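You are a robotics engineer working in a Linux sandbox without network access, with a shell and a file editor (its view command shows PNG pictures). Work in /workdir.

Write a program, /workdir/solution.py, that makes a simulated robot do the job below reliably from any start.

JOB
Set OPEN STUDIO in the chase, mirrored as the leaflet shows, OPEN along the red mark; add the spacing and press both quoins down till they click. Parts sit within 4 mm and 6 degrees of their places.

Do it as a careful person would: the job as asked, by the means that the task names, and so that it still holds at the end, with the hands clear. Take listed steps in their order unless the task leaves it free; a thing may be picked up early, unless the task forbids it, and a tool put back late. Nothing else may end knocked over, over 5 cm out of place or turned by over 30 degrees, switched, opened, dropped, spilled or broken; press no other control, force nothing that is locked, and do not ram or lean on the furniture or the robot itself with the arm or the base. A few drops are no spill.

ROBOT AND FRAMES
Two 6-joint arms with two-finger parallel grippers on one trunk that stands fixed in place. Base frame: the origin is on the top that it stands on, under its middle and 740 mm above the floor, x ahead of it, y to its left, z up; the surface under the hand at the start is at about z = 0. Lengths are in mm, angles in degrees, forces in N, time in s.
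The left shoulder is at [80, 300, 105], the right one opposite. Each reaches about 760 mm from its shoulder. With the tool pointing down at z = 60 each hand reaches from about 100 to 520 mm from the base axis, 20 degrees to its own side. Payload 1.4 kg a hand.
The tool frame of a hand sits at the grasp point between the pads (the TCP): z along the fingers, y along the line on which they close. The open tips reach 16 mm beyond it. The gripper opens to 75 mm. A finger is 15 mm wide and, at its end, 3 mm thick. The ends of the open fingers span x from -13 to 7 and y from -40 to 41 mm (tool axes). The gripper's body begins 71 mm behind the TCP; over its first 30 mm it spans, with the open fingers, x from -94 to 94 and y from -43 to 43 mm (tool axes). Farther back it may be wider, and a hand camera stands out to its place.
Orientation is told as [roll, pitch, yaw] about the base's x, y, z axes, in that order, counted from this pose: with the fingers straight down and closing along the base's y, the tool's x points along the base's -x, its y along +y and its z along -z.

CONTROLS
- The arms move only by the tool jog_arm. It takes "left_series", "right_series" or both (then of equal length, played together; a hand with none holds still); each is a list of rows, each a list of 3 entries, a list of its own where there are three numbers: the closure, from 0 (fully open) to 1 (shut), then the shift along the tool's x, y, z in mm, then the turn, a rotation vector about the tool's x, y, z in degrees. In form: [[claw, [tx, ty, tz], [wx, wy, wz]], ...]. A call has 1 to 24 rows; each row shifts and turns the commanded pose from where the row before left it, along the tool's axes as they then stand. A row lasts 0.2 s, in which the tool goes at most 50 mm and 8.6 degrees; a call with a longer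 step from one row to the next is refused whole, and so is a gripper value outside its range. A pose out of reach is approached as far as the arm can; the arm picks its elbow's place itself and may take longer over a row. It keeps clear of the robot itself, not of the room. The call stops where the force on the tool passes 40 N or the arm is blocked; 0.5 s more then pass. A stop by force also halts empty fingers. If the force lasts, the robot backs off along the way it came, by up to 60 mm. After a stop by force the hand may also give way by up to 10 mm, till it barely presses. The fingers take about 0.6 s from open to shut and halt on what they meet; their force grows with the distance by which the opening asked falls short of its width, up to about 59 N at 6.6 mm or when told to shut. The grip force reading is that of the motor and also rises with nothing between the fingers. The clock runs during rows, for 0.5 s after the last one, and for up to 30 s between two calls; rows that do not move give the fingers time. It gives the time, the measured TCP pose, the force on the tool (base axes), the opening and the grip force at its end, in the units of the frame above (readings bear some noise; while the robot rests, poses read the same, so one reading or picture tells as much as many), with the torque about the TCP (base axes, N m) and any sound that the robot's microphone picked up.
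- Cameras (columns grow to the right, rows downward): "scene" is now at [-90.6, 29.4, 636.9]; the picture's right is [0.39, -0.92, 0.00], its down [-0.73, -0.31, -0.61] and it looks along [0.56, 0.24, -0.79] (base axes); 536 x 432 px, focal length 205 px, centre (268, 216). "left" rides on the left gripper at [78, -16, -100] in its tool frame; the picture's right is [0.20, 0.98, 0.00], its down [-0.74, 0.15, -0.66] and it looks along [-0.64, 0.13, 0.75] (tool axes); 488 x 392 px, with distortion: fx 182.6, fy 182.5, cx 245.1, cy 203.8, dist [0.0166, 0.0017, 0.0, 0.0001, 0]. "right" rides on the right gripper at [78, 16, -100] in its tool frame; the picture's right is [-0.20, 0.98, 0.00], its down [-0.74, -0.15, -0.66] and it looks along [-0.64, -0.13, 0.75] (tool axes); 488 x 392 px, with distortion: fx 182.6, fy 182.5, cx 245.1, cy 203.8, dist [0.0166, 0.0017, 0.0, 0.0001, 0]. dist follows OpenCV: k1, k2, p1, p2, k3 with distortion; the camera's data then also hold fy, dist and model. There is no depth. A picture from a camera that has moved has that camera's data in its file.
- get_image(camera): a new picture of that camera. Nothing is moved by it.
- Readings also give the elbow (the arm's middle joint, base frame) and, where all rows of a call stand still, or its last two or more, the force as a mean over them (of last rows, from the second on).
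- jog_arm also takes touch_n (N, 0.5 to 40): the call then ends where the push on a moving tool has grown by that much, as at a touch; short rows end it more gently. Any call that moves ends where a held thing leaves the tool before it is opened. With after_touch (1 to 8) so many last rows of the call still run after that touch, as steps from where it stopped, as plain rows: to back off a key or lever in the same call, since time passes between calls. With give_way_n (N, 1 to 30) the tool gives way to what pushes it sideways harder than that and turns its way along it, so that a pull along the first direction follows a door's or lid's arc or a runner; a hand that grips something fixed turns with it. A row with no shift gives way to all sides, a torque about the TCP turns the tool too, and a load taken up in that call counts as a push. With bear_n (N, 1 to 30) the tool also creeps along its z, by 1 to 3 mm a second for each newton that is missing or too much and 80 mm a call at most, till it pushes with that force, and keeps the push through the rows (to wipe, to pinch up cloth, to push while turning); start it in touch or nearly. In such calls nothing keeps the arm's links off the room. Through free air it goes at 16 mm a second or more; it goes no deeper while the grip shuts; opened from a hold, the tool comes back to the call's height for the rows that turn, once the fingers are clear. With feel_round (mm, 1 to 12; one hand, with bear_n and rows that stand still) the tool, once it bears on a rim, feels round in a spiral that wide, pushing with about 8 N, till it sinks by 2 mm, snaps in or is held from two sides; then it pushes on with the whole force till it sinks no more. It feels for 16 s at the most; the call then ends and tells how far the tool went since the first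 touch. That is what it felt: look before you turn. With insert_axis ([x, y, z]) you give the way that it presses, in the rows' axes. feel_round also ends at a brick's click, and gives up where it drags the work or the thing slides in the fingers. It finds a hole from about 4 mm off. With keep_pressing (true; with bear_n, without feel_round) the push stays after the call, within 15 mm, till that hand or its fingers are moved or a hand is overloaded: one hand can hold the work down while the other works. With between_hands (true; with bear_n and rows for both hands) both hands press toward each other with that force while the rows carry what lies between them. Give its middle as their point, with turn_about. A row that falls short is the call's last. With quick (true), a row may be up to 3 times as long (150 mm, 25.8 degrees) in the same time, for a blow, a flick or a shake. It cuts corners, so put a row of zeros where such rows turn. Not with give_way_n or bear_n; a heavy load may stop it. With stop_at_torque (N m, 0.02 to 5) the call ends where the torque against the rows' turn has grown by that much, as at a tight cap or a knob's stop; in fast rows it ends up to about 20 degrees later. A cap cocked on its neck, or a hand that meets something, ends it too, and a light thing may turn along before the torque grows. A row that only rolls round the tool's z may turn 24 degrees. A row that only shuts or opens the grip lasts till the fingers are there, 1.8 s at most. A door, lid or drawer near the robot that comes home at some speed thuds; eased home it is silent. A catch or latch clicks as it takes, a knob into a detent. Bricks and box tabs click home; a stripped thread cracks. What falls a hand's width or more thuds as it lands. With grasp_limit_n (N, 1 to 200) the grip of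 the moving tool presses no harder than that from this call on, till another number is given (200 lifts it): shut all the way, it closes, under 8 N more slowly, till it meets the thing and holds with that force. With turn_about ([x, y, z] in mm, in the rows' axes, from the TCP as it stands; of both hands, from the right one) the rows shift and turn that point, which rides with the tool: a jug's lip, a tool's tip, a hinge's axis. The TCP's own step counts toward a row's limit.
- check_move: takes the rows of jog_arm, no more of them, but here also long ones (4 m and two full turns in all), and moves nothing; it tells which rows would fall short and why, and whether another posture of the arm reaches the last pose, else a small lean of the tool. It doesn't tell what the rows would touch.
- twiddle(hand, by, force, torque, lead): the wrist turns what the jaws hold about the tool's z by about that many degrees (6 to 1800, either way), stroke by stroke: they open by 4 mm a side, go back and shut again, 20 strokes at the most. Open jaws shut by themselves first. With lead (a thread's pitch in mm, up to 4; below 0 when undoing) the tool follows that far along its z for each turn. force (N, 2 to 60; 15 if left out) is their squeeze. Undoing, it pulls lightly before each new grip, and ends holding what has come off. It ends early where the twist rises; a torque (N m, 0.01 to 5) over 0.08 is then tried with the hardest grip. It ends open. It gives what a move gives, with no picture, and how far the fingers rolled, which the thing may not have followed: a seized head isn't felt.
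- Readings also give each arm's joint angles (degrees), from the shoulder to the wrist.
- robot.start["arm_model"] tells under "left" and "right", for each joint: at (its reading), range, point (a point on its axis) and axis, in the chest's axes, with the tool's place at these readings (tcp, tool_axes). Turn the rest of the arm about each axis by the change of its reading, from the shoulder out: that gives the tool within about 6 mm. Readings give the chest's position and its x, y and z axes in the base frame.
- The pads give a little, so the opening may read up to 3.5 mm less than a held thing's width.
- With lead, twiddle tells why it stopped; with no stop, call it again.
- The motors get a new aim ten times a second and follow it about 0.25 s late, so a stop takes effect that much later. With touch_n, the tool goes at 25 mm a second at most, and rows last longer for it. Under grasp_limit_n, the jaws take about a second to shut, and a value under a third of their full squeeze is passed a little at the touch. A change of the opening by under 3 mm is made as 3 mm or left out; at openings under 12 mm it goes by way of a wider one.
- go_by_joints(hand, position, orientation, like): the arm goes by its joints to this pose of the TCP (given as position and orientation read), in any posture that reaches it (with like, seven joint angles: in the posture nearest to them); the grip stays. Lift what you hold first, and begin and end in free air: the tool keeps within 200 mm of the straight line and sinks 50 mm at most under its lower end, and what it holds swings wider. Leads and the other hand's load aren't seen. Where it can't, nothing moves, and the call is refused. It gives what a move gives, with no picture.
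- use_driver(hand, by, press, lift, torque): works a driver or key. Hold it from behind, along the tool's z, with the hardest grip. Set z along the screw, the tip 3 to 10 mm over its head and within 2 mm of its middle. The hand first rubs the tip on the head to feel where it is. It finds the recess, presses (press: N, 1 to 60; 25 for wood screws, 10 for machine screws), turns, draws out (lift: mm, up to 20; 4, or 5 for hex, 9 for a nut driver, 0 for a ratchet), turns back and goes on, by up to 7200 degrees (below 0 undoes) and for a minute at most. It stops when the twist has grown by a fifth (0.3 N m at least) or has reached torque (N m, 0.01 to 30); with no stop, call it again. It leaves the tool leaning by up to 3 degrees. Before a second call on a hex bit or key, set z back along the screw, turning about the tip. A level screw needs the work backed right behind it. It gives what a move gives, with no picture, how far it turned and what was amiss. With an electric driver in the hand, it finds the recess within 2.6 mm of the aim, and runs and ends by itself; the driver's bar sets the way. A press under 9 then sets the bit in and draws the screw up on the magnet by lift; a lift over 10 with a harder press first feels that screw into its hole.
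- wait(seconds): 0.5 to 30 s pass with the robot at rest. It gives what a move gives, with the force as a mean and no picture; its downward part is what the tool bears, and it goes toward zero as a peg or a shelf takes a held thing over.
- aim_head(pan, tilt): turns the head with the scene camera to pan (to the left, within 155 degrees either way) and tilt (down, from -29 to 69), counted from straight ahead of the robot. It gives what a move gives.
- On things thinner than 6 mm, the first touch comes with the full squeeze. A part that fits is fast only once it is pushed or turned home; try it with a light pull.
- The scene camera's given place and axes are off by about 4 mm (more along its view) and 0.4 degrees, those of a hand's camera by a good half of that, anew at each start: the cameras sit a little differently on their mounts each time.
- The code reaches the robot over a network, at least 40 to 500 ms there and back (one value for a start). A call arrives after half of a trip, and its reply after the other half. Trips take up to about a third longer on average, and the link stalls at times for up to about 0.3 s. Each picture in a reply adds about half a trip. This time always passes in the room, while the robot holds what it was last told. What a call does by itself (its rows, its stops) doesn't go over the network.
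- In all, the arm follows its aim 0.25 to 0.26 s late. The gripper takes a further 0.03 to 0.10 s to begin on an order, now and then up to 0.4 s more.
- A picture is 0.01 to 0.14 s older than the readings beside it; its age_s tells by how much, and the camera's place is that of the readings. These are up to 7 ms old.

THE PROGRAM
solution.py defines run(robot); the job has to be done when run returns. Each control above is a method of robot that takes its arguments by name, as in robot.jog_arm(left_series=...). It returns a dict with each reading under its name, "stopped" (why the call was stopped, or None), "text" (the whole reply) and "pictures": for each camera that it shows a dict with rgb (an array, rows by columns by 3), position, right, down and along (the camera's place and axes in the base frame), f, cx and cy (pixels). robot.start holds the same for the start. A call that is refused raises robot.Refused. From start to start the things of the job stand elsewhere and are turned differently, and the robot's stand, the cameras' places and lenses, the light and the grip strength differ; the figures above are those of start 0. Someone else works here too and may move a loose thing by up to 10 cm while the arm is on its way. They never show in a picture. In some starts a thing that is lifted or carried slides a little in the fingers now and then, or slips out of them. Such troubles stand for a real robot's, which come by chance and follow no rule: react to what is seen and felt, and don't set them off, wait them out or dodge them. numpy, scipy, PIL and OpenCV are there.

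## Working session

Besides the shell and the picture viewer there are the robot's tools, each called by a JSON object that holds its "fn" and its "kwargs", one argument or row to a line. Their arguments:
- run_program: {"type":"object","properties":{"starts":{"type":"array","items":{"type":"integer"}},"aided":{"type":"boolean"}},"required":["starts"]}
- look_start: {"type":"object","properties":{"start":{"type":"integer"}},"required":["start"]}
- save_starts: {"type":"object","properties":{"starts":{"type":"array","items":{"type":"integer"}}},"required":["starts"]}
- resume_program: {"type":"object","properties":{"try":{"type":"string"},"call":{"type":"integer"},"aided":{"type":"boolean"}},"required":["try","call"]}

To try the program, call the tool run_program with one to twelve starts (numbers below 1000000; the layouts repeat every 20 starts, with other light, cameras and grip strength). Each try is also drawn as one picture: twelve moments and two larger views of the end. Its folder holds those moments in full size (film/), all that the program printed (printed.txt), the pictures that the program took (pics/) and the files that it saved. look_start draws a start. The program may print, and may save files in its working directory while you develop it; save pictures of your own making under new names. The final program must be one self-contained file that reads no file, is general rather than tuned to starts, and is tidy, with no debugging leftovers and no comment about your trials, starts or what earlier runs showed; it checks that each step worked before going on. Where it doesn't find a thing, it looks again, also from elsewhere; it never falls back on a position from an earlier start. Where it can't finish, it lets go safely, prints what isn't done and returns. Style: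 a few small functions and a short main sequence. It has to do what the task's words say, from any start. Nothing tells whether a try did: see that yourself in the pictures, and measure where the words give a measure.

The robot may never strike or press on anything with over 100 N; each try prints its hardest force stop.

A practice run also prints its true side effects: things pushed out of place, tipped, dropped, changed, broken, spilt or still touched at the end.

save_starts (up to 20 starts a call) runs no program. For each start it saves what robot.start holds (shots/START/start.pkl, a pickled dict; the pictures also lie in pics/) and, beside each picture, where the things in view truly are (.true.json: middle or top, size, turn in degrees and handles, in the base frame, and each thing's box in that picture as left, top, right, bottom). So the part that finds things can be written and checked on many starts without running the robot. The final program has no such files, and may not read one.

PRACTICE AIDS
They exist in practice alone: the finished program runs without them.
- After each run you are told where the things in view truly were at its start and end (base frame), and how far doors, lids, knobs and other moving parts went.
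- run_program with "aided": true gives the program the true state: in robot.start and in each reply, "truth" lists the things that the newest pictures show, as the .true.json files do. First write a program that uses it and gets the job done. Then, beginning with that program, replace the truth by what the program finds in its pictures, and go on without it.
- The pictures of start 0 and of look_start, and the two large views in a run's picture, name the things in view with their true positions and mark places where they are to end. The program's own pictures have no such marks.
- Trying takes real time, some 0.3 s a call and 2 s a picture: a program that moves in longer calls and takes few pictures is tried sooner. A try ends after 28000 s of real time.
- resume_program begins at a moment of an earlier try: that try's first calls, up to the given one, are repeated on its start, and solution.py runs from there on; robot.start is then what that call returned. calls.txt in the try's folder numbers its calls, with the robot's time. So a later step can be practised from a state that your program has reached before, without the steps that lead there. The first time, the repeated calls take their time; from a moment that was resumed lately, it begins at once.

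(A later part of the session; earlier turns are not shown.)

View /workdir/tmp/m.png

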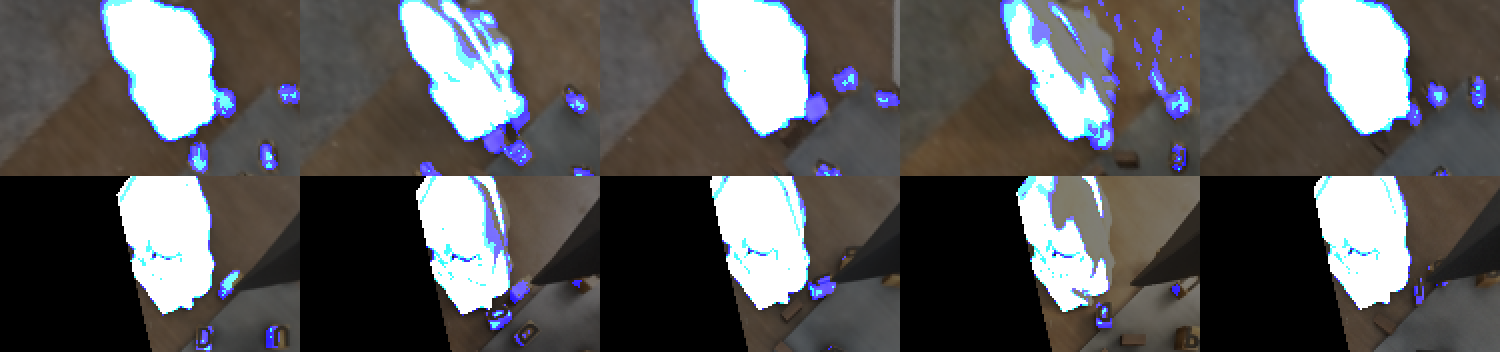

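```bash
cd /workdir; ls; wc -l src/*.py dev/*.py; cat src/s1.py
```

```text
dev
pics
runs
shots
solution.py
src
start0
tmp
  242 src/s1.py
  286 src/s2.py
  212 src/s3.py
   70 src/s4.py
  102 src/s5.py
   48 dev/base.py
   11 dev/cam.py
   12 dev/data.py
   38 dev/e1.py
   50 dev/e2.py
   32 dev/e3.py
  161 dev/eng.py
   14 dev/mont.py
   42 dev/off.py
   58 dev/parts.py
   16 dev/x1.py
   16 dev/x2.py
   49 dev/x3.py
 1459 total
"""Sets OPEN STUDIO in the chase, adds the spacing and presses both quoins home.

The left arm does the work. Things are found by fitting models of them to the pictures, and
the same pictures calibrate the arm. Lengths are in mm, angles in degrees, poses are 4x4.
"""
import itertools
from collections import Counter

import cv2
import numpy as np
from numpy.lib.stride_tricks import sliding_window_view
from scipy.ndimage import gaussian_filter1d, map_coordinates
from scipy.optimize import minimize

cv2.setNumThreads(1)


class Trouble(Exception):
    """A step did not work."""


# ---------------------------------------------------------------- poses

X, Y, Z = range(3)
norm = np.linalg.norm


def shift(x=0, y=0, z=0):
    T = np.tile(np.eye(4), np.broadcast(x, y, z).shape + (1, 1))
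    T[..., X, 3], T[..., Y, 3], T[..., Z, 3] = x, y, z
    return T


def spin(axis, degrees):
    a, i, j = np.radians(degrees), (axis + 1) % 3, (axis + 2) % 3
    T = np.tile(np.eye(4), np.shape(a) + (1, 1))
    T[..., i, i] = T[..., j, j] = np.cos(a)
    T[..., j, i], T[..., i, j] = np.sin(a), -np.sin(a)
    return T


def twist(d):
    """The pose that a shift d[:3] and a rotation vector d[3:] make."""
    T = shift(*d[:3])
    T[:3, :3] = cv2.Rodrigues(np.radians(np.array(d[3:], float)))[0]
    return T


def untwist(T):
    R = T[:3, :3]
    w = np.array([R[2, 1] - R[1, 2], R[0, 2] - R[2, 0], R[1, 0] - R[0, 1]]) / 2
    return np.r_[T[:3, 3], w * np.degrees(np.arctan2(norm(w), (R.trace() - 1) / 2)) / (norm(w) + 1e-12)]


def between(A, B):
    """B as seen from A."""
    return np.linalg.inv(A) @ B


def carry(T, points):
    return np.asarray(points, float) @ np.swapaxes(T[..., :3, :3], -1, -2) + (T[:3, 3] if T.ndim == 2 else T[..., None, :3, 3])


def adjoint(T):
    """Turns a small motion of a frame into that of T, which rides on the frame."""
    R = T[:3, :3].T
    return np.block([[R, np.radians(R @ np.cross(np.eye(3), T[:3, 3]).T)], [np.zeros((3, 3)), R]])


def grid(*axes):
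    return np.stack(np.meshgrid(*axes, indexing="ij"), -1).astype(float)


# ---------------------------------------------------------------- the left arm and its hand

SHOULDER, WRIST_TO_TCP = np.array([60, 300, 105]), np.array([44, 0, 166.3])
OFFSET, UPPER_ARM, FOREARM, WRIST, BEND = 20, 264, 252.2, 73.9, 13.76
JOINT_LOW, JOINT_HIGH = np.array([-140, -80, 22, -86, -84, -115]), np.array([140, 110, 165, 86, 84, 115])
DOWN = spin(Y, 180)
TIP, WIDEST = 16, 75
# A finger at several heights: z, the x of its back edge, its thickness. Its front lies at x = 6.5.
FINGER = np.array([(TIP, -7, 2.5), (10, -11, 3.3), (5, -14.5, 4.3), (-5, -22, 6), (-15, -29, 8.2), (-30, -39, 15),
                   (-52, -55, 23), (-70, -55, 24)])


def forward(q):
    q = np.moveaxis(q, -1, 0)
    return (shift(*SHOULDER) @ spin(Z, q[0]) @ shift(OFFSET) @ spin(Y, q[1]) @ shift(z=UPPER_ARM)
            @ spin(Y, q[2] - BEND) @ shift(z=FOREARM) @ spin(Y, q[3] + BEND) @ shift(z=WRIST)
            @ spin(X, q[4]) @ spin(Z, q[5]) @ shift(*WRIST_TO_TCP))


def backward(T):
    """The joint angles for a pose of the tool; out of reach the elbow comes out straight."""
    x, y, z = np.moveaxis(T[..., :3, 3] - T[..., :3, :3] @ WRIST_TO_TCP - SHOULDER, -1, 0)
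    azimuth = np.arctan2(y, x)
    M = spin(Z, -np.degrees(azimuth)) @ T
    pitch = np.arctan2(M[..., 0, 2], M[..., 2, 2]) % (2 * np.pi)
    r, z = np.hypot(x, y) - OFFSET - WRIST * np.sin(pitch), z - WRIST * np.cos(pitch)
    elbow = np.arccos(np.clip((r * r + z * z - UPPER_ARM ** 2 - FOREARM ** 2) / (2 * UPPER_ARM * FOREARM), -1, 1))
    shoulder = np.arctan2(r, z) - np.arctan2(FOREARM * np.sin(elbow), UPPER_ARM + FOREARM * np.cos(elbow))
    elbow = elbow + np.radians(BEND)
    return np.degrees(np.stack([azimuth, shoulder, elbow, pitch - shoulder - elbow, -np.arcsin(M[..., 1, 2]),
                                np.arctan2(M[..., 1, 0], M[..., 1, 1])], -1))


def read_pose(reply):
    roll, pitch, yaw = reply["left_orientation"]
    return shift(*reply["left_position"]) @ spin(Z, yaw) @ spin(Y, pitch) @ spin(X, roll) @ DOWN


def finger_points(opening, side):
    return np.array([(x, side * (opening / 2 + y), z) for z, back, thick in FINGER
                     for x in np.linspace(back, 6.5, 3) for y in (0, thick)])


class Calibration:
    """Where the tool truly is for given motor angles: joint offsets and small shifts of base and tool."""
    MEAN = np.r_[np.zeros(10), -0.9, np.zeros(7)]
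    SIGMA = np.r_[1, 1, 1.5, 4, 3, 3, 20, 8, 12, .4, .4, .1, 1.5, 1.5, 1.5, .3, .3, .3]

    def __init__(self, values=MEAN):
        self.values = values
        self.base, self.tool = twist(values[6:12]), twist(values[12:])

    def pose(self, q):
        return self.base @ forward(q + self.values[:6]) @ self.tool

    def joints(self, T):
        return backward(between(self.base, T) @ np.linalg.inv(self.tool)) - self.values[:6]

    def slack(self, T):
        """Degrees left to the nearest joint limit; below 0 where the pose is out of reach."""
        q = self.joints(T)
        return np.min([np.minimum(a - JOINT_LOW, JOINT_HIGH - a).min(-1) for a in (q, backward(T))], 0)


# ---------------------------------------------------------------- models of the things

# Colours of a face that looks up and of one that looks sideways.
PAINT = {"floor": [(175, 175, 178)] * 2, "steel": [(112, 113, 117), (52, 54, 57)], "red": [(185, 88, 83)] * 2,
         "board": [(120, 120, 120), (75, 75, 75)], "table": [(130, 105, 83)] * 2, "ink": [(72, 69, 66)] * 2,
         "wood": [(178, 148, 95), (115, 84, 48)], "blank": [(132, 102, 82), (70, 54, 43)],
         "reglet": [(190, 178, 150), (115, 92, 64)], "blue": [(90, 128, 176), (28, 42, 68)],
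         "brass": [(195, 180, 110), (85, 70, 38)], "paper": [(200, 198, 180)] * 2}
BOARD_TOP, FLOOR, WALL, INSIDE = 9, 4.6, 16, (85, 66)


def rectangle(a, b, x=0, y=0):
    return [(x - a, y - b), (x + a, y - b), (x + a, y + b), (x - a, y + b)]


def arc(x, y, a, b, start, end, n=9, squareness=1):
    t = np.radians(np.linspace(start, end, n))
    u, v = (np.sign(w) * np.abs(w) ** squareness for w in (np.cos(t), np.sin(t)))
    return list(zip(x + a * u, y + b * v))


def edge_points(lines, step=2):
    """Rows of a point and a direction along straight lines."""
    rows = []
    for a, b in np.array(lines, float):
        n = max(1, round(norm(b - a) / step))
        rows += [np.r_[a + (b - a) * (i + .5) / n, (b - a) / norm(b - a)] for i in range(n)]
    return np.array(rows)


def ring(polygon, z):
    return [((*a, z), (*b, z)) for a, b in zip(polygon, polygon[1:] + polygon[:1])]


class Shape:
    """Painted boxes, the edges worth looking for, and flat marks at one level."""

    def __init__(self, boxes, lines, marks=(), level=0, ink="ink", step=2):
        self.boxes = [(np.array(lo, float), np.array(hi, float), np.array(PAINT[paint], "f")) for lo, hi, paint in boxes]
        self.edges = edge_points(lines + [line for mark in marks for line in ring(mark, level)], step)
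        self.half = np.max([hi for _, hi, _ in self.boxes], 0)
        self.radius, self.level, self.ink, self.mask = norm(self.half) + 3, level, PAINT[ink][0], None
        if marks:
            self.half[Z] = max(self.half[Z], level)
            self.mask = np.zeros((self.half[[Y, X]] * 16).astype(int) + 3, np.uint8)
            cv2.fillPoly(self.mask, [((mark + self.half[:2]) * 8 + 1.5).astype(np.int32) for mark in map(np.array, marks)], 1)


def block(size, paint, marks=(), relief=0, taper=(0, 0), step=2):
    """A box about its middle, with marks standing out of its top and a foot narrowed by the taper."""
    a, b, c = np.array(size) / 2
    c0, c1, fa, fb = -c + 5 * any(taper), c - relief, a - taper[X], b - taper[Y]
    boxes = [((-a, -b, c0), (a, b, c1), paint)] + any(taper) * [((-fa, -fb, -c), (fa, fb, c0), paint)]
    lines = ring(rectangle(fa, fb), -c) + ring(rectangle(a, b), c1) + [((*p, c0), (*p, c1)) for p in rectangle(a, b)]
    return Shape(boxes, lines, marks, c, step=step)


def chase_shape(a=99, b=80):
    u, v = INSIDE
    walls = [((-a, -b, 0), (-u, b, WALL)), ((u, -b, 0), (a, b, WALL)), ((-a, -b, 0), (a, -v, WALL)), ((-a, v, 0), (a, b, WALL))]
    lines = ring(rectangle(u, v), FLOOR) + ring(rectangle(u + .3, v + .3), WALL) + ring(rectangle(a, b), WALL) + ring(rectangle(a, b), 0)
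    return Shape([((-u, -v, 0), (u, v, FLOOR), "floor")] + [(*wall, "steel") for wall in walls], lines,
                 [rectangle(50, 4.8, 0, 73.8)], WALL + .2, "red", 3)


# Each letter's block width and its outlines as printed; on the block they are mirrored.
H, K = 18.7, 12.5
LETTERS = {
    "I": (13, [rectangle(3.2, H)]),
    "T": (25, [[(-10.5, H), (10.5, H), (10.5, K), (3.2, K), (3.2, -H), (-3.2, -H), (-3.2, K), (-10.5, K)]]),
    "E": (24, [[(-10, H), (10, H), (10, K), (-3.5, K), (-3.5, 3.2), (7, 3.2), (7, -3.2), (-3.5, -3.2), (-3.5, -K),
                (10, -K), (10, -H), (-10, -H)]]),
    "N": (31, [[(-13.5, H), (-6.3, H), (7, -6), (7, H), (13.5, H), (13.5, -H), (6.3, -H), (-7, 6), (-7, -H), (-13.5, -H)]]),
    "O": (30, [arc(0, 0, 13, H, 0, 345, 24, .85), arc(0, 0, 6.7, K, 0, 340, 18, .85)]),
    "D": (28, [[(-12, -H), (-12, H)] + arc(-2, 0, 14, H, 90, -90, 13, .85),
               [(-5.5, -K), (-5.5, K)] + arc(-2, 0, 7.8, K, 90, -90, 11, .85)]),
    "P": (27, [[(-5, -4.6), (-5, -H), (-11.5, -H), (-11.5, H)] + arc(0, 7, 11.5, 11.7, 90, -90),
               [(-5, 1.6), (-5, K)] + arc(0, 7, 5.2, 5.5, 90, -90, 7)]),
    "U": (29, [[(-12.5, H)] + arc(0, -7, 12.5, 11.7, 180, 360) + [(12.5, H), (6, H)] + arc(0, -7, 6, 5.5, 360, 180, 7) + [(-6, H)]]),
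    "S": (26, [arc(0, 8, 11, 10.7, 12, 250, 11) + arc(0, -8, 4.6, 4.5, 70, -168, 8) + arc(0, -8, 11, 10.7, -168, 70, 11)
               + arc(0, 8, 4.6, 4.5, 250, 12, 8)])}
RIBS = [rectangle(.5, 5.5, x) for x in (-8, -4, 0, 4, 8)]
SHAPES = {name: block((width, 42, 23), "wood", [[(-x, y) for x, y in line] for line in lines], 2.5)
          for name, (width, lines) in LETTERS.items()}
SHAPES.update({"blank": block((20, 42, 18), "blank"), "reglet": block((153, 13, 18), "reglet"),
               "blue bar": block((153, 17, 18), "blue"),
               "long quoin": block((110, 16, 21), "brass", RIBS, .4, (0, 2)),
               "short quoin": block((85, 16, 21), "brass", RIBS, .4, (0, 2)),
               "chase": chase_shape(), "board": block((640, 272, BOARD_TOP), "board", step=8),
               "leaflet": block((420, 2, 292), "paper", step=10), "table": block((4000, 4000, 2), "table", step=4000)})


class Thing:
    def __init__(self, kind, T):
        self.kind, self.shape, self.T = kind, SHAPES[kind], T

    def at(self, T):
        return Thing(self.kind, T)

    @property
    def place(self):
        return self.T[:3, 3]


TABLE = Thing("table", shift(z=-1))
```

```bash
cd /workdir; cat src/s2.py
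```

```text
# ---------------------------------------------------------------- fitting models to pictures

CHANNELS = np.array([[.45, .45, .45], [1, 0, -1], [-1, 2, -1]], "f").T
STEP, SPAN, GRAIN = .5, 5, .012
WINDOW = np.exp(-.5 * (np.arange(-SPAN, SPAN + 1) / 3.5) ** 2).astype("f")


def sample(image, uv, mode=cv2.INTER_LINEAR):
    shape = uv.shape[:-1] + image.shape[2:]
    if not uv.size:
        return np.zeros(shape, image.dtype)
    uv = uv.astype("f").reshape(len(uv), -1, 2)
    return cv2.remap(image, uv[..., 0], uv[..., 1], mode).reshape(shape)


class View:
    """A picture and its camera's pose T; a hand's picture also knows the motor angles q."""

    def __init__(self, picture, T=None, q=None):
        if T is None:
            T = shift(*picture["position"])
            u, _, v = np.linalg.svd(np.array([picture["right"], picture["down"], picture["along"]]).T)
            T[:3, :3] = u @ v
        self.T, self.q, self.rgb = T, q, cv2.GaussianBlur(picture["rgb"].astype("f"), (0, 0), .5)
        self.focal = np.array([picture["f"], picture.get("fy", picture["f"])])
        self.centre, self.bend = np.array([picture["cx"], picture["cy"]]), picture.get("dist", (0, 0))
        self.colours = self.rgb @ CHANNELS
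        self.free = np.pad(np.ones(np.array(self.rgb.shape[:2]) - 4, np.uint8), 2)

    def hide_hand(self, tool, opening):
        hand = np.zeros_like(self.free)
        for side in (-1, 1):
            uv = self.project(carry(tool, finger_points(opening, side)))[0]
            cv2.fillConvexPoly(hand, cv2.convexHull(uv.round().astype(np.int32)), 1)
        hand[int(self.project(carry(tool, [6.5, 0, -45]))[0][1]):] = 1
        self.free &= 1 - cv2.dilate(hand, np.ones((5, 5), np.uint8))

    def hide(self, thing):
        uv = grid(*[np.arange(0, n, 4) + 1.5 for n in self.free.shape])[..., ::-1]
        clear = cast(self.T[:3, 3], self.rays(uv).reshape(-1, 3), [thing])[0].reshape(uv.shape[:2]) > 1e8
        self.free &= cv2.resize(cv2.erode(clear.astype(np.uint8), None), self.free.shape[::-1])

    def stretch(self, xy):
        r2 = np.minimum((xy * xy).sum(-1, keepdims=True), 9)
        return 1 + self.bend[0] * r2 + self.bend[1] * r2 * r2

    def project(self, points):
        P = (points - self.T[:3, 3]) @ self.T[:3, :3]
        xy = P[..., :2] / np.maximum(P[..., 2:], 1)
        return self.centre + self.focal * xy * self.stretch(xy), P[..., 2]

    def rays(self, uv):
        xy = seen = (uv - self.centre) / self.focal
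        for _ in range(3):
            xy = seen / self.stretch(xy)
        return np.concatenate([xy, np.ones_like(xy[..., :1])], -1) @ self.T[:3, :3].T

    def shows(self, points):
        uv, depth = self.project(points)
        return (depth > 20) & (sample(self.free, uv, cv2.INTER_NEAREST) > 0)

    def merit(self, thing):
        """How large and how whole a thing appears."""
        sight = self.T[:3, 3] - thing.place
        whole = self.shows(carry(thing.T, grid([-1, 0, 1], [-1, 0, 1], [1]).reshape(-1, 3) * thing.shape.half)).mean()
        return whole ** 3 * self.focal[0] * max(sight[Z], 0) / (sight @ sight)


def cast(eye, rays, things):
    """The depth and the colour met along each ray."""
    depth, colour = np.full(len(rays), 1e9, "f"), np.zeros((len(rays), 3), "f")
    unit = rays / norm(rays, axis=1, keepdims=True)
    for thing in things:
        shape, middle, R = thing.shape, thing.place - eye, thing.T[:3, :3]
        gap = middle @ middle - shape.radius ** 2
        near = np.flatnonzero(unit @ middle > (np.sqrt(gap) if gap > 0 else -np.inf))
        if not len(near):
            continue
        start, way = -middle @ R, (R.T @ rays[near].T + 1e-9).astype("f")
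        for lo, hi, (top, side) in shape.boxes:
            t0, t1 = ((corner - start).astype("f")[:, None] / way for corner in (lo, hi))
            entry = np.minimum(t0, t1)
            t = entry.max(0)
            hit = (t > 0) & (t < np.maximum(t0, t1).min(0)) & (t < depth[near])
            depth[near[hit]] = t[hit]
            colour[near[hit]] = (side + np.abs(R[Z, :, None]) * (top - side))[entry[:, hit].argmax(0)]
        if shape.mask is not None and start[Z] > shape.level:
            t = (shape.level - start[Z]) / way[Z]
            cell = (start[:2] + (t * way[:2]).T + shape.half[:2]) * 8 + 1.5
            cell = np.clip(cell, 0, np.array(shape.mask.shape[::-1]) - 1).astype(int)
            hit = (shape.mask[cell[:, Y], cell[:, X]] > 0) & (t > 0) & (t < depth[near] + .01)
            depth[near[hit]], colour[near[hit]] = t[hit], shape.ink
    return depth, colour


class Outline:
    """The edge points of a thing that a view shows, and the colour steps expected across them."""

    def __init__(self, view, thing, scene):
        self.view, self.thing, eye = view, thing, view.T[:3, 3]
        scene = [thing] + [other for other in scene if other is not thing]
        edges = thing.shape.edges[view.shows(carry(thing.T, thing.shape.edges[:, :3]))]
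        rays = carry(thing.T, edges[:, :3]) - eye
        length = norm(rays, axis=1)
        self.edges = edges[cast(eye, rays / length[:, None], scene)[0] > length - 1]
        across = self.place(np.arange(-SPAN - 4, SPAN + 4) + .5)
        colours = cast(eye, view.rays(across).reshape(-1, 3), scene)[1].reshape(*across.shape[:2], 3) @ CHANNELS
        colours = gaussian_filter1d(colours, .95 / STEP, axis=1, mode="nearest")[:, 3:-3]
        self.steps = np.diff(colours, axis=1) / (colours[..., :1].mean(1, keepdims=True) + 25) / STEP
        self.power = (self.steps ** 2).sum(2) @ WINDOW

    def place(self, offsets):
        """Pixels across each edge point; notes its weight and how it moves with the thing."""
        T = self.thing.T
        points = carry(T, self.edges[:, :3])
        uv = self.view.project(points)[0]
        flow = (self.view.project(points[:, None] + .1 * T[:3, :3].T)[0] - uv[:, None]) * 10
        along = np.einsum("nk,nkj->nj", self.edges[:, 3:], flow)
        size = norm(along, axis=1) + 1e-9
        normal = along[:, ::-1] * (1, -1) / size[:, None]
        moves = np.einsum("nkj,nj->nk", flow, normal)
        self.weight, self.moves = np.minimum(size, 1), np.c_[moves, np.radians(np.cross(self.edges[:, :3], moves))]
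        return uv[:, None] + normal[:, None] * (offsets * STEP)[:, None]

    def likeness(self, reach):
        """How well the picture matches each edge point, at every shift across it up to reach pixels."""
        k = round(reach / STEP)
        across = self.place(np.arange(-SPAN - 1 - k, SPAN + 1 + k) + .5)
        colours = sample(self.view.colours, across)
        light = sliding_window_view(colours[..., 0], 2 * SPAN + 2, axis=1).mean(-1) + 25
        steps = np.diff(colours, axis=1) / STEP
        both = np.einsum("ndct,ntc->nd", sliding_window_view(steps, 2 * SPAN + 1, axis=1), self.steps * WINDOW[:, None]) / light
        seen = sliding_window_view((steps ** 2).sum(2), 2 * SPAN + 1, axis=1) @ WINDOW / light ** 2
        free = sample(self.view.free, across[:, SPAN:-SPAN - 1], cv2.INTER_NEAREST)
        return 2 * both / (self.power[:, None] + seen + GRAIN) * free, np.arange(-k, k + 1) * STEP

    def pull(self, scale):
        """Normal equations of the motion of the thing that lays its edges on the picture's."""
        likeness, offsets = self.likeness(2.5 * scale)
        votes = np.maximum(likeness, 0) ** 6 * np.exp(-.5 * (offsets / scale) ** 2) + 1e-9
        votes /= votes.sum(1, keepdims=True)
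        miss, strength = votes @ offsets, np.maximum((votes * likeness).sum(1), 0)
        weight = self.weight * strength ** 2 / (scale ** 2 + (miss / .6) ** 2)
        return self.moves.T @ (self.moves * weight[:, None]), self.moves.T @ (weight * miss) * 1.2

    def tally(self):
        """How much of the outline the picture confirms, and how much there is to confirm."""
        likeness = self.likeness(STEP)[0].max(1)
        return np.array([likeness @ self.weight, self.power / (self.power + GRAIN) @ self.weight])


def tally(thing, views, scene):
    return sum((Outline(view, thing, scene).tally() for view in views), np.array([0, 3.]))


def fit(thing, views, scene, sigma, axes=np.eye(4), scales=(4, 3, 3, 2, 2, 1.5, 1, 1, 1)):
    """Moves a thing onto its edges, by about sigma (along and about the axes) at most; gives its score."""
    first, turn = thing.T, np.kron(np.eye(2), between(axes, thing.T)[:3, :3])
    prior = turn.T @ np.diag(1 / np.square(sigma)) @ turn
    for i, scale in enumerate(scales):
        if i % 3 == 0:
            outlines = [Outline(view, thing, scene) for view in views]
        pulls = [outline.pull(scale) for outline in outlines]
        thing.known = sum((H for H, _ in pulls), np.zeros((6, 6)))
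        pull = sum(b for _, b in pulls) - prior @ untwist(between(first, thing.T))
        thing.T = thing.T @ twist(np.linalg.solve(thing.known + prior, pull))
    thing.confirmed, thing.expected = sum((outline.tally() for outline in outlines), np.array([0, 3.]))
    thing.score = thing.confirmed / thing.expected
    return thing.score


def slopes(colours):
    """A plan view's colour gradients along both axes, strong ones levelled."""
    colours = cv2.GaussianBlur(colours, (0, 0), 1)
    x, y = (cv2.Sobel(colours, -1, i, 1 - i) / (colours[..., :1] + 25) for i in (0, 1))
    size = np.sqrt((x * x + y * y).sum(2, keepdims=True) + .3)
    return x / size, y / size


def search(view, guesses, reach, cell, ground):
    """Slides each guess up to reach over a plan view of the picture; gives them back, best first."""
    eye, middle = view.T[:3, 3], guesses[0].place + (0, 0, 10)
    k, m = int(reach / cell), int(max(guess.shape.radius for guess in guesses) / cell) + 8
    plan = middle + grid(*[np.arange(-k - m, k + m + 1) * cell] * 2, [0])[:, :, 0]
    shown = cv2.erode(view.shows(plan).astype("f"), np.ones((5, 5)))[..., None]
    seen = [s * shown for s in slopes(sample(view.colours, view.project(plan)[0]))]
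    energy = sum(s * s for s in seen).sum(2)
    rays = plan[k:k + 2 * m + 1, k:k + 2 * m + 1] - eye
    found = []
    for guess in guesses:
        depth, colour = cast(eye, rays.reshape(-1, 3), [guess])
        colour[depth > 1e8] = PAINT[ground][0]
        body = cv2.dilate((depth < 1e8).reshape(rays.shape[:2]).astype(np.uint8), np.ones((5, 5)))
        x, y, w, h = cv2.boundingRect(body)
        model = [s[y:y + h, x:x + w] for s in slopes(colour.reshape(rays.shape) @ CHANNELS)]
        area = np.s_[y:y + h + 2 * k, x:x + w + 2 * k]
        both = sum(cv2.matchTemplate(s[area], t, cv2.TM_CCORR) for s, t in zip(seen, model))
        clutter = cv2.matchTemplate(energy[area], body[y:y + h, x:x + w].astype("f"), cv2.TM_CCORR)
        score = 2 * both / (sum((t * t).sum() for t in model) + clutter + 10)
        i, j = np.unravel_index(score.argmax(), score.shape)
        found.append(guess.at(shift((i - k) * cell, (j - k) * cell) @ guess.T))
        found[-1].score = score[i, j]
    return sorted(found, key=lambda thing: -thing.score)


def finger_mount(views, mount, opening):
    """The camera's pose in the tool frame, set right by the fingers' outline in the views."""
    slope = [norm(np.dstack([cv2.Sobel(view.rgb, -1, i, 1 - i) for i in (0, 1)]), axis=2) for view in views]
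    outline = np.median([s / (s + 150) for s in slope], 0)
    ridge = [(6.5, thick, z) for z, _, thick in FINGER[1:-1]]
    lines = [((-8.2, 0, 14), (-38.1, 0, -28))] * 2 + [((-4, .5, 17.1), (3, .5, 17.1))] * 4 + list(zip(ridge, ridge[1:]))
    points = edge_points(lines)[:, :3] + (0, opening / 2, 0)
    points, view, d = np.r_[points, points * (1, -1, 1)], views[0], np.zeros(3)
    for blur in (3, 1.5, .7):
        image = cv2.GaussianBlur(outline, (0, 0), blur)
        d = minimize(lambda d: -map_coordinates(image, view.project(carry(view.T @ np.linalg.inv(mount), points - d))[0].T[::-1], order=1).mean(),
                     d, method="Nelder-Mead", options={"initial_simplex": d + np.eye(4, 3) * blur, "xatol": .03}).x
    return shift(*d) @ mount


def swing_onto(view, things, scene, pivot):
    """Turns a badly known camera about a pivot till the things' outlines fall on the picture's."""
    outlines = [Outline(view, thing, scene) for thing in things]
    likeness = np.vstack([np.maximum(o.likeness(30)[0], 0) ** 2 * o.weight[:, None] for o in outlines])
    moves = np.vstack([-o.moves @ adjoint(between(pivot, o.thing.T))[:, 3:] for o in outlines])
    if len(moves):
        turns = grid(*[np.arange(-7.2, 7.3, .8)] * 3).reshape(-1, 3)
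        columns = np.clip(np.round((turns @ moves.T + 30) / STEP), 0, likeness.shape[1] - 1).astype(int)
        score = cv2.dilate(likeness.astype("f"), np.ones((1, 11)))[np.arange(len(moves)), columns].sum(1)
        view.T = pivot @ twist(np.r_[0, 0, 0, turns[score.argmax()]]) @ between(pivot, view.T)


def align(view, things, scene, sigma, scales):
    """Moves a camera, by about sigma at most, till the things' outlines fall on the picture's."""
    first, prior = view.T, np.diag(1 / np.square(sigma))
    for i, scale in enumerate(scales):
        if i % 3 == 0:
            outlines = [Outline(view, thing, scene) for thing in things]
        A, b = prior, -prior @ untwist(between(first, view.T))
        for outline in outlines:
            (H, pull), J = outline.pull(scale), -adjoint(between(view.T, outline.thing.T))
            A, b = A + J.T @ H @ J, b + J.T @ pull
        view.T = view.T @ twist(np.linalg.solve(A, b))


def sightings(views, things, scene, scales):
    """Each thing's pose in each camera that shows it well, and how exactly it is known."""
    for (i, view), (j, thing) in itertools.product(enumerate(views), enumerate(things)):
        if view.merit(thing) > .25 or thing.kind in ("chase", "board"):
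            seen, others = thing.at(thing.T), [other for other in scene if other is not thing]
            if fit(seen, [view], others, (4, 4, 4, 2, 2, 2), scales=scales) > .35 and seen.expected > 25:
                blur = np.diag(np.square([.3] * 3 + [10 / thing.shape.radius] * 3))
                yield i, j, between(view.T, seen.T), np.linalg.inv(3 * np.linalg.inv(seen.known + 1e-6 * np.eye(6)) + blur)


def calibrate(calibration, mount, views, things, scene, scales):
    """Adjusts the arm's calibration, the cameras and the things together to what the views show.

    Each thing is held to its pose `rest` by its `sigma`. The scene camera is views[0].
    """
    seen, n = list(sightings(views, things, scene, scales)), len(calibration.values)
    sigma = np.concatenate([calibration.SIGMA, [4, 4, 6, .4, .4, .4]] + [[.5] * 3 + [.12] * 3] * (len(views) - 1)
                           + [thing.sigma for thing in things])
    x, poses = np.zeros(len(sigma)), [thing.rest for thing in things]
    x[:n] = calibration.values - calibration.MEAN
    for step in range(10):
        arms = [Calibration(calibration.MEAN + x[:n] + d) for d in np.eye(n + 1, n, -1) * 1e-3]
        nudges = [twist(d) for d in x[n:].reshape(-1, 6)]
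        hands = [[arm.pose(view.q) @ mount for arm in arms] for view in views[1:]]
        levers = [np.zeros((6, n))] + [np.array([untwist(between(Ts[0], T)) for T in Ts[1:]]).T * 1e3 for Ts in hands]
        for view, T, nudge in zip(views, [views[0].given] + [Ts[0] for Ts in hands], nudges):
            view.T = T @ nudge
        for thing, T, nudge in zip(things, poses, nudges[len(views):]):
            thing.T = T @ nudge
        A, b = np.diag(1 / sigma ** 2), -x / sigma ** 2
        for i, j, T, known in seen:
            expected, J = between(views[i].T, things[j].T), np.zeros((6, len(x)))
            J[:, n + 6 * i:][:, :6], J[:, n + 6 * (len(views) + j):][:, :6] = -adjoint(expected), np.eye(6)
            J[:, :n] = -adjoint(expected) @ levers[i]
            miss = untwist(between(expected, T))
            weight = known / (1 + miss @ known @ miss / (12 + 5000 * .2 ** step))
            A, b = A + J.T @ weight @ J, b + J.T @ weight @ miss
        x = x + np.linalg.solve(A, b)
    return arms[0], len(seen)
```

```bash
cd /workdir; cat src/s3.py
```

```text
# ---------------------------------------------------------------- finding the things

# The forme as the leaflet shows it: its parts in the order of setting, and their places in the chase.
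FORME = [("blank", 75, 45), ("O", 50, 45), ("P", 21.5, 45), ("E", -4, 45), ("N", -31.5, 45), ("blank", -57, 45),
         ("reglet", 8.5, 17.5), ("S", 72, -10), ("T", 46.5, -10), ("U", 19.5, -10), ("D", -9, -10), ("I", -29.5, -10),
         ("O", -51, -10), ("blue bar", 8.5, -39.5), ("long quoin", 8.5, -57), ("short quoin", -76.5, 17.5)]
QUOINS = ["long quoin", "short quoin"]
BARS = ["reglet", "blue bar"] + QUOINS
CELL = 4
PLAN = grid(np.arange(-100, 850, CELL), np.arange(-350, 850, CELL), [0])[:, :, 0]


def is_bar(kind):
    return kind in BARS


def beyond(thing, points):
    """How far points lie outside an upright thing's footprint; below 0 inside it."""
    return (np.abs(carry(np.linalg.inv(thing.T), points)[..., :2]) - thing.shape.half[:2]).max(-1)


def ground(board, points):
    return np.where(beyond(board, points) < 0, BOARD_TOP, 0)


def half_height(thing):
    return np.abs(thing.T[Z, :3]) @ thing.shape.half


def set_down(kind, x, y, turned, height):
    thing = Thing(kind, shift(x, y, height) @ turned)
    return thing.at(shift(z=half_height(thing)) @ thing.T)


def levelled(T):
    """The nearest pose in which a box rests on one of its faces, and the angle to it."""
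    up = T[:3, np.abs(T[Z, :3]).argmax()]
    up = up * np.sign(up[Z])
    angle, axis = np.degrees(np.arccos(min(up[Z], 1))), np.cross(up, (0, 0, 1))
    level = twist(np.r_[0, 0, 0, axis * angle / (norm(axis) + 1e-12)]) @ T
    level[:3, 3] = T[:3, 3]
    return level, angle


def best_views(thing, views, count=3):
    merits = np.array([view.merit(thing) for view in views])
    return [views[i] for i in np.argsort(-merits)[:count] if merits[i] > merits.max() / 4]


def refit(thing, views, scene, board):
    """Fits a loose part freely, then again as resting flat if it nearly does."""
    fit(thing, views, scene, (6, 6, 2.5, 6, 6, 8))
    level, angle = levelled(thing.T)
    flat = set_down(thing.kind, 0, 0, shift(*-level[:3, 3] * (0, 0, 1)) @ level, ground(board, thing.place))
    thing.flat = angle < (3.5 if is_bar(thing.kind) else 9) and abs(flat.place[Z] - thing.place[Z]) < 4
    if thing.flat:
        thing.T = flat.T
        fit(thing, views, scene, (3, 3, .1, .2, .2, 4), scales=(2, 1.5, 1))
    return thing.score


def guesses(kinds, spot, board, upright):
    """The ways in which parts may stand, or else lie, at a spot; near the board's edge they may lean on it."""
    u, v = carry(np.linalg.inv(board.T), spot)[:2]
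    outward = (0, np.sign(u), 0) if abs(u) - board.shape.half[X] > abs(v) - board.shape.half[Y] else (-np.sign(v), 0, 0)
    lean = twist(np.r_[0, 0, 0, 22 * board.T[:3, :3] @ outward])
    for kind in kinds:
        axis = X if is_bar(kind) else Y
        plain = SHAPES[kind].mask is None
        faces = [np.eye(4)] if upright else [spin(axis, 90)] + [spin(axis, -90), spin(axis, 180)] * (not plain)
        for face, yaw in itertools.product(faces, range(0, 180 if plain or is_bar(kind) else 360, 5 if is_bar(kind) else 15)):
            yield set_down(kind, *spot[:2], spin(Z, yaw) @ face, ground(board, spot))
            if -12 < beyond(board, spot) < 32 and not is_bar(kind):
                yield set_down(kind, *spot[:2], lean @ spin(Z, yaw) @ face, 0)


def worth(thing):
    return thing.confirmed - .4 * thing.expected


def identify(kinds, spot, views, scene, board):
    """The part of one of these kinds that best explains the pictures near a spot."""
    paint, tried = "board" if ground(board, spot) else "table", []
    for bars, upright in ((False, True), (True, True), (True, False), (False, False)):
        options, picked = list(guesses([kind for kind in kinds if is_bar(kind) == bars], spot, board, upright)), []
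        if not options:
            continue
        view = max(views, key=lambda view: sum(view.merit(option) for option in options[:36:9]))
        for option in search(view, options, *((65, 2.6) if bars else (22, 1.7)), paint)[:40]:
            if len(picked) < 4 and not any(p.kind == option.kind and norm(p.T[:3, :3] - option.T[:3, :3]) < .8 for p in picked):
                picked.append(option)
        for option in picked:
            refit(option, best_views(option, views), scene, board)
        tried += picked
        best = max(tried, key=worth)
        if best.score > .65 and best.kind in LETTERS and best.kind != "I" and not bars and upright:
            break
    return best


def overlap(a, b):
    points = carry(between(b.T, a.T), grid(*[np.linspace(-.8, .8, 5)] * 3).reshape(-1, 3) * a.shape.half)
    return (np.abs(points) < b.shape.half).all(1).mean() > .15


def colour_map(views, board):
    """Lightness, warmth and yellowness over the plan, as they stand out from their surroundings."""
    points = PLAN + np.multiply.outer(ground(board, PLAN) + 11, (0, 0, 1))
    total, weights = 0, 1e-20
    for view in views:
        sight = view.T[:3, 3] - points
        sharp = view.shows(points) * (view.focal[0] * sight[..., Z] / (sight * sight).sum(-1))
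        weight = (sharp * (sharp > .25))[..., None] ** 2
        total, weights = total + weight * (np.log(sample(view.rgb, view.project(points)[0]) + 8) @ CHANNELS), weights + weight
    seen = weights[..., 0] > 1e-9
    colours = total / weights
    colours = np.where(seen[..., None], colours - np.median(colours[seen], 0), 0) * (100, 150, 500)
    around = cv2.medianBlur(np.clip(colours + 128, 0, 255).astype(np.uint8), 31) - 128.
    return cv2.GaussianBlur((colours - around) / (100, 150, 500) * seen[..., None], (0, 0), 1.3)


def peaks(clue, found):
    """The spots of the plan where a clue is strongest, away from the parts found so far."""
    for _ in range(24):
        for part in found:
            clue[covers(part, 8)] = 0
        if clue.max() < 1:
            break
        spot = PLAN[np.unravel_index(clue.argmax(), clue.shape)]
        clue[norm(PLAN - spot, axis=2) < 18] = 0
        yield spot


def outline_map(kind, views, board):
    """Where over the plan the outline of a small plain part shows best, tile by tile."""
    clue = np.zeros(PLAN.shape[:2])
    for spot in PLAN[::20, ::20].reshape(-1, 3):
        options = [set_down(kind, *spot[:2], spin(Z, yaw), ground(board, spot)) for yaw in range(0, 180, 20)]
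        if beyond(board, spot) < 220:
            for view in [view for view in best_views(options[0], views, 2) if view.merit(options[0]) > .2]:
                part = search(view, options, 50, 2, "board" if ground(board, spot) else "table")[0]
                clue[covers(part, 0)] = np.maximum(clue[covers(part, 0)], part.score / .15 - norm(PLAN[covers(part, 0)] - part.place, axis=1) / 100)
    return clue


def sure(part):
    return part.score > .68 and (part.kind not in LETTERS or part.T[Z, Z] > .7)


def find_parts(wanted, views, scene, board, barred):
    """Looks for parts of the wanted kinds wherever their colours stand out, but not in the barred cells of the plan."""
    light, warm, yellow = np.moveaxis(colour_map(views, board), -1, 0)
    found = []
    for group, clue in [(["blue bar"], -warm / .25), ([*LETTERS, *QUOINS, "reglet"], yellow / .06),
                        (["reglet", *QUOINS], light / .25), (["blank"], None)]:
        wanted_here = Counter(kind for kind in wanted if kind in group)
        if clue is None and wanted_here:
            clue = outline_map("blank", views, board)
        for spot in peaks(clue * ~barred, found) if wanted_here else []:
            kinds = list(wanted_here - Counter(part.kind for part in found if sure(part)))
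            if not kinds or sum(part.kind in group and part.score > .62 for part in found) >= wanted_here.total():
                break
            part = identify(kinds, spot, views, scene + found, board)
            ALL.append(part)
            rivals = [other for other in found if overlap(part, other) or overlap(other, part)]
            if part.score > .5 and worth(part) > sum(map(worth, rivals)):
                found[:] = [other for other in found if other not in rivals] + [part]
    return found


def corners(thing):
    return carry(thing.T, grid(*[[-1, 1]] * 3).reshape(-1, 3) * thing.shape.half)


def covers(thing, margin):
    """The cells of the plan within a margin of a thing."""
    mask = np.zeros(PLAN.shape[:2], np.uint8)
    hull = cv2.convexHull(((corners(thing) - PLAN[0, 0])[:, [Y, X]] / CELL * 16).astype(np.int32))
    cv2.fillConvexPoly(mask, hull, 1, shift=4)
    cv2.polylines(mask, [hull], True, 1, max(1, round(2 * margin / CELL)), shift=4)
    return mask > 0


def find_furniture(view):
    """The board, the chase on it and the leaflet behind it, from the scene camera."""
    middle = view.T[:3, 3] - view.T[:3, Z] * view.T[Z, 3] / view.T[Z, Z]
    board = search(view, [set_down("board", *middle[:2], spin(Z, a), 0) for a in range(0, 180, 4)], 250, 8, "table")[0]
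    fit(board, [view], [TABLE], (15, 15, .1, .1, .1, 5))
    if board.T[:3, Y] @ (board.place - SHOULDER) < 0:
        board.T = board.T @ spin(Z, 180)
    chase = search(view, [Thing("chase", shift(*board.place[:2], BOARD_TOP) @ spin(Z, a)) for a in range(0, 360, 6)], 300, 5, "board")[0]
    fit(chase, [view], [board, TABLE], (10, 10, .5, 1, 1, 5))
    leaflet = Thing("leaflet", board.T @ shift(0, 260, 129) @ spin(X, -24))
    for reach in (150, 60, 30):
        middle = shift(*leaflet.place)
        leaflet = search(view, [leaflet.at(middle @ spin(Z, a) @ between(middle, leaflet.T)) for a in np.linspace(-.1, .1, 9) * reach], reach, 6, "table")[0]
    fit(leaflet, [view], [board, TABLE], (15, 15, .1, .1, .1, 4))
    return board, chase, leaflet


def heaps(view):
    """Heights over the plan for large yellow heaps such as a rag."""
    yellow = np.log(sample(view.rgb, view.project(PLAN + (0, 0, 8))[0]) + 8) @ CHANNELS[:, 2]
    mask = ((yellow - np.median(yellow) > .13) & view.shows(PLAN)).astype(np.uint8)
    round_ = lambda mm: cv2.getStructuringElement(cv2.MORPH_ELLIPSE, (mm // CELL | 1,) * 2)
    mask = cv2.morphologyEx(mask, cv2.MORPH_CLOSE, round_(12))
    core = cv2.dilate(cv2.erode(mask, round_(70)), round_(150))
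    mask = cv2.morphologyEx(mask & core, cv2.MORPH_OPEN, round_(44))
    depth = cv2.distanceTransform(mask, cv2.DIST_L2, 3) * CELL
    return np.minimum(1.3 * depth, 80)
```

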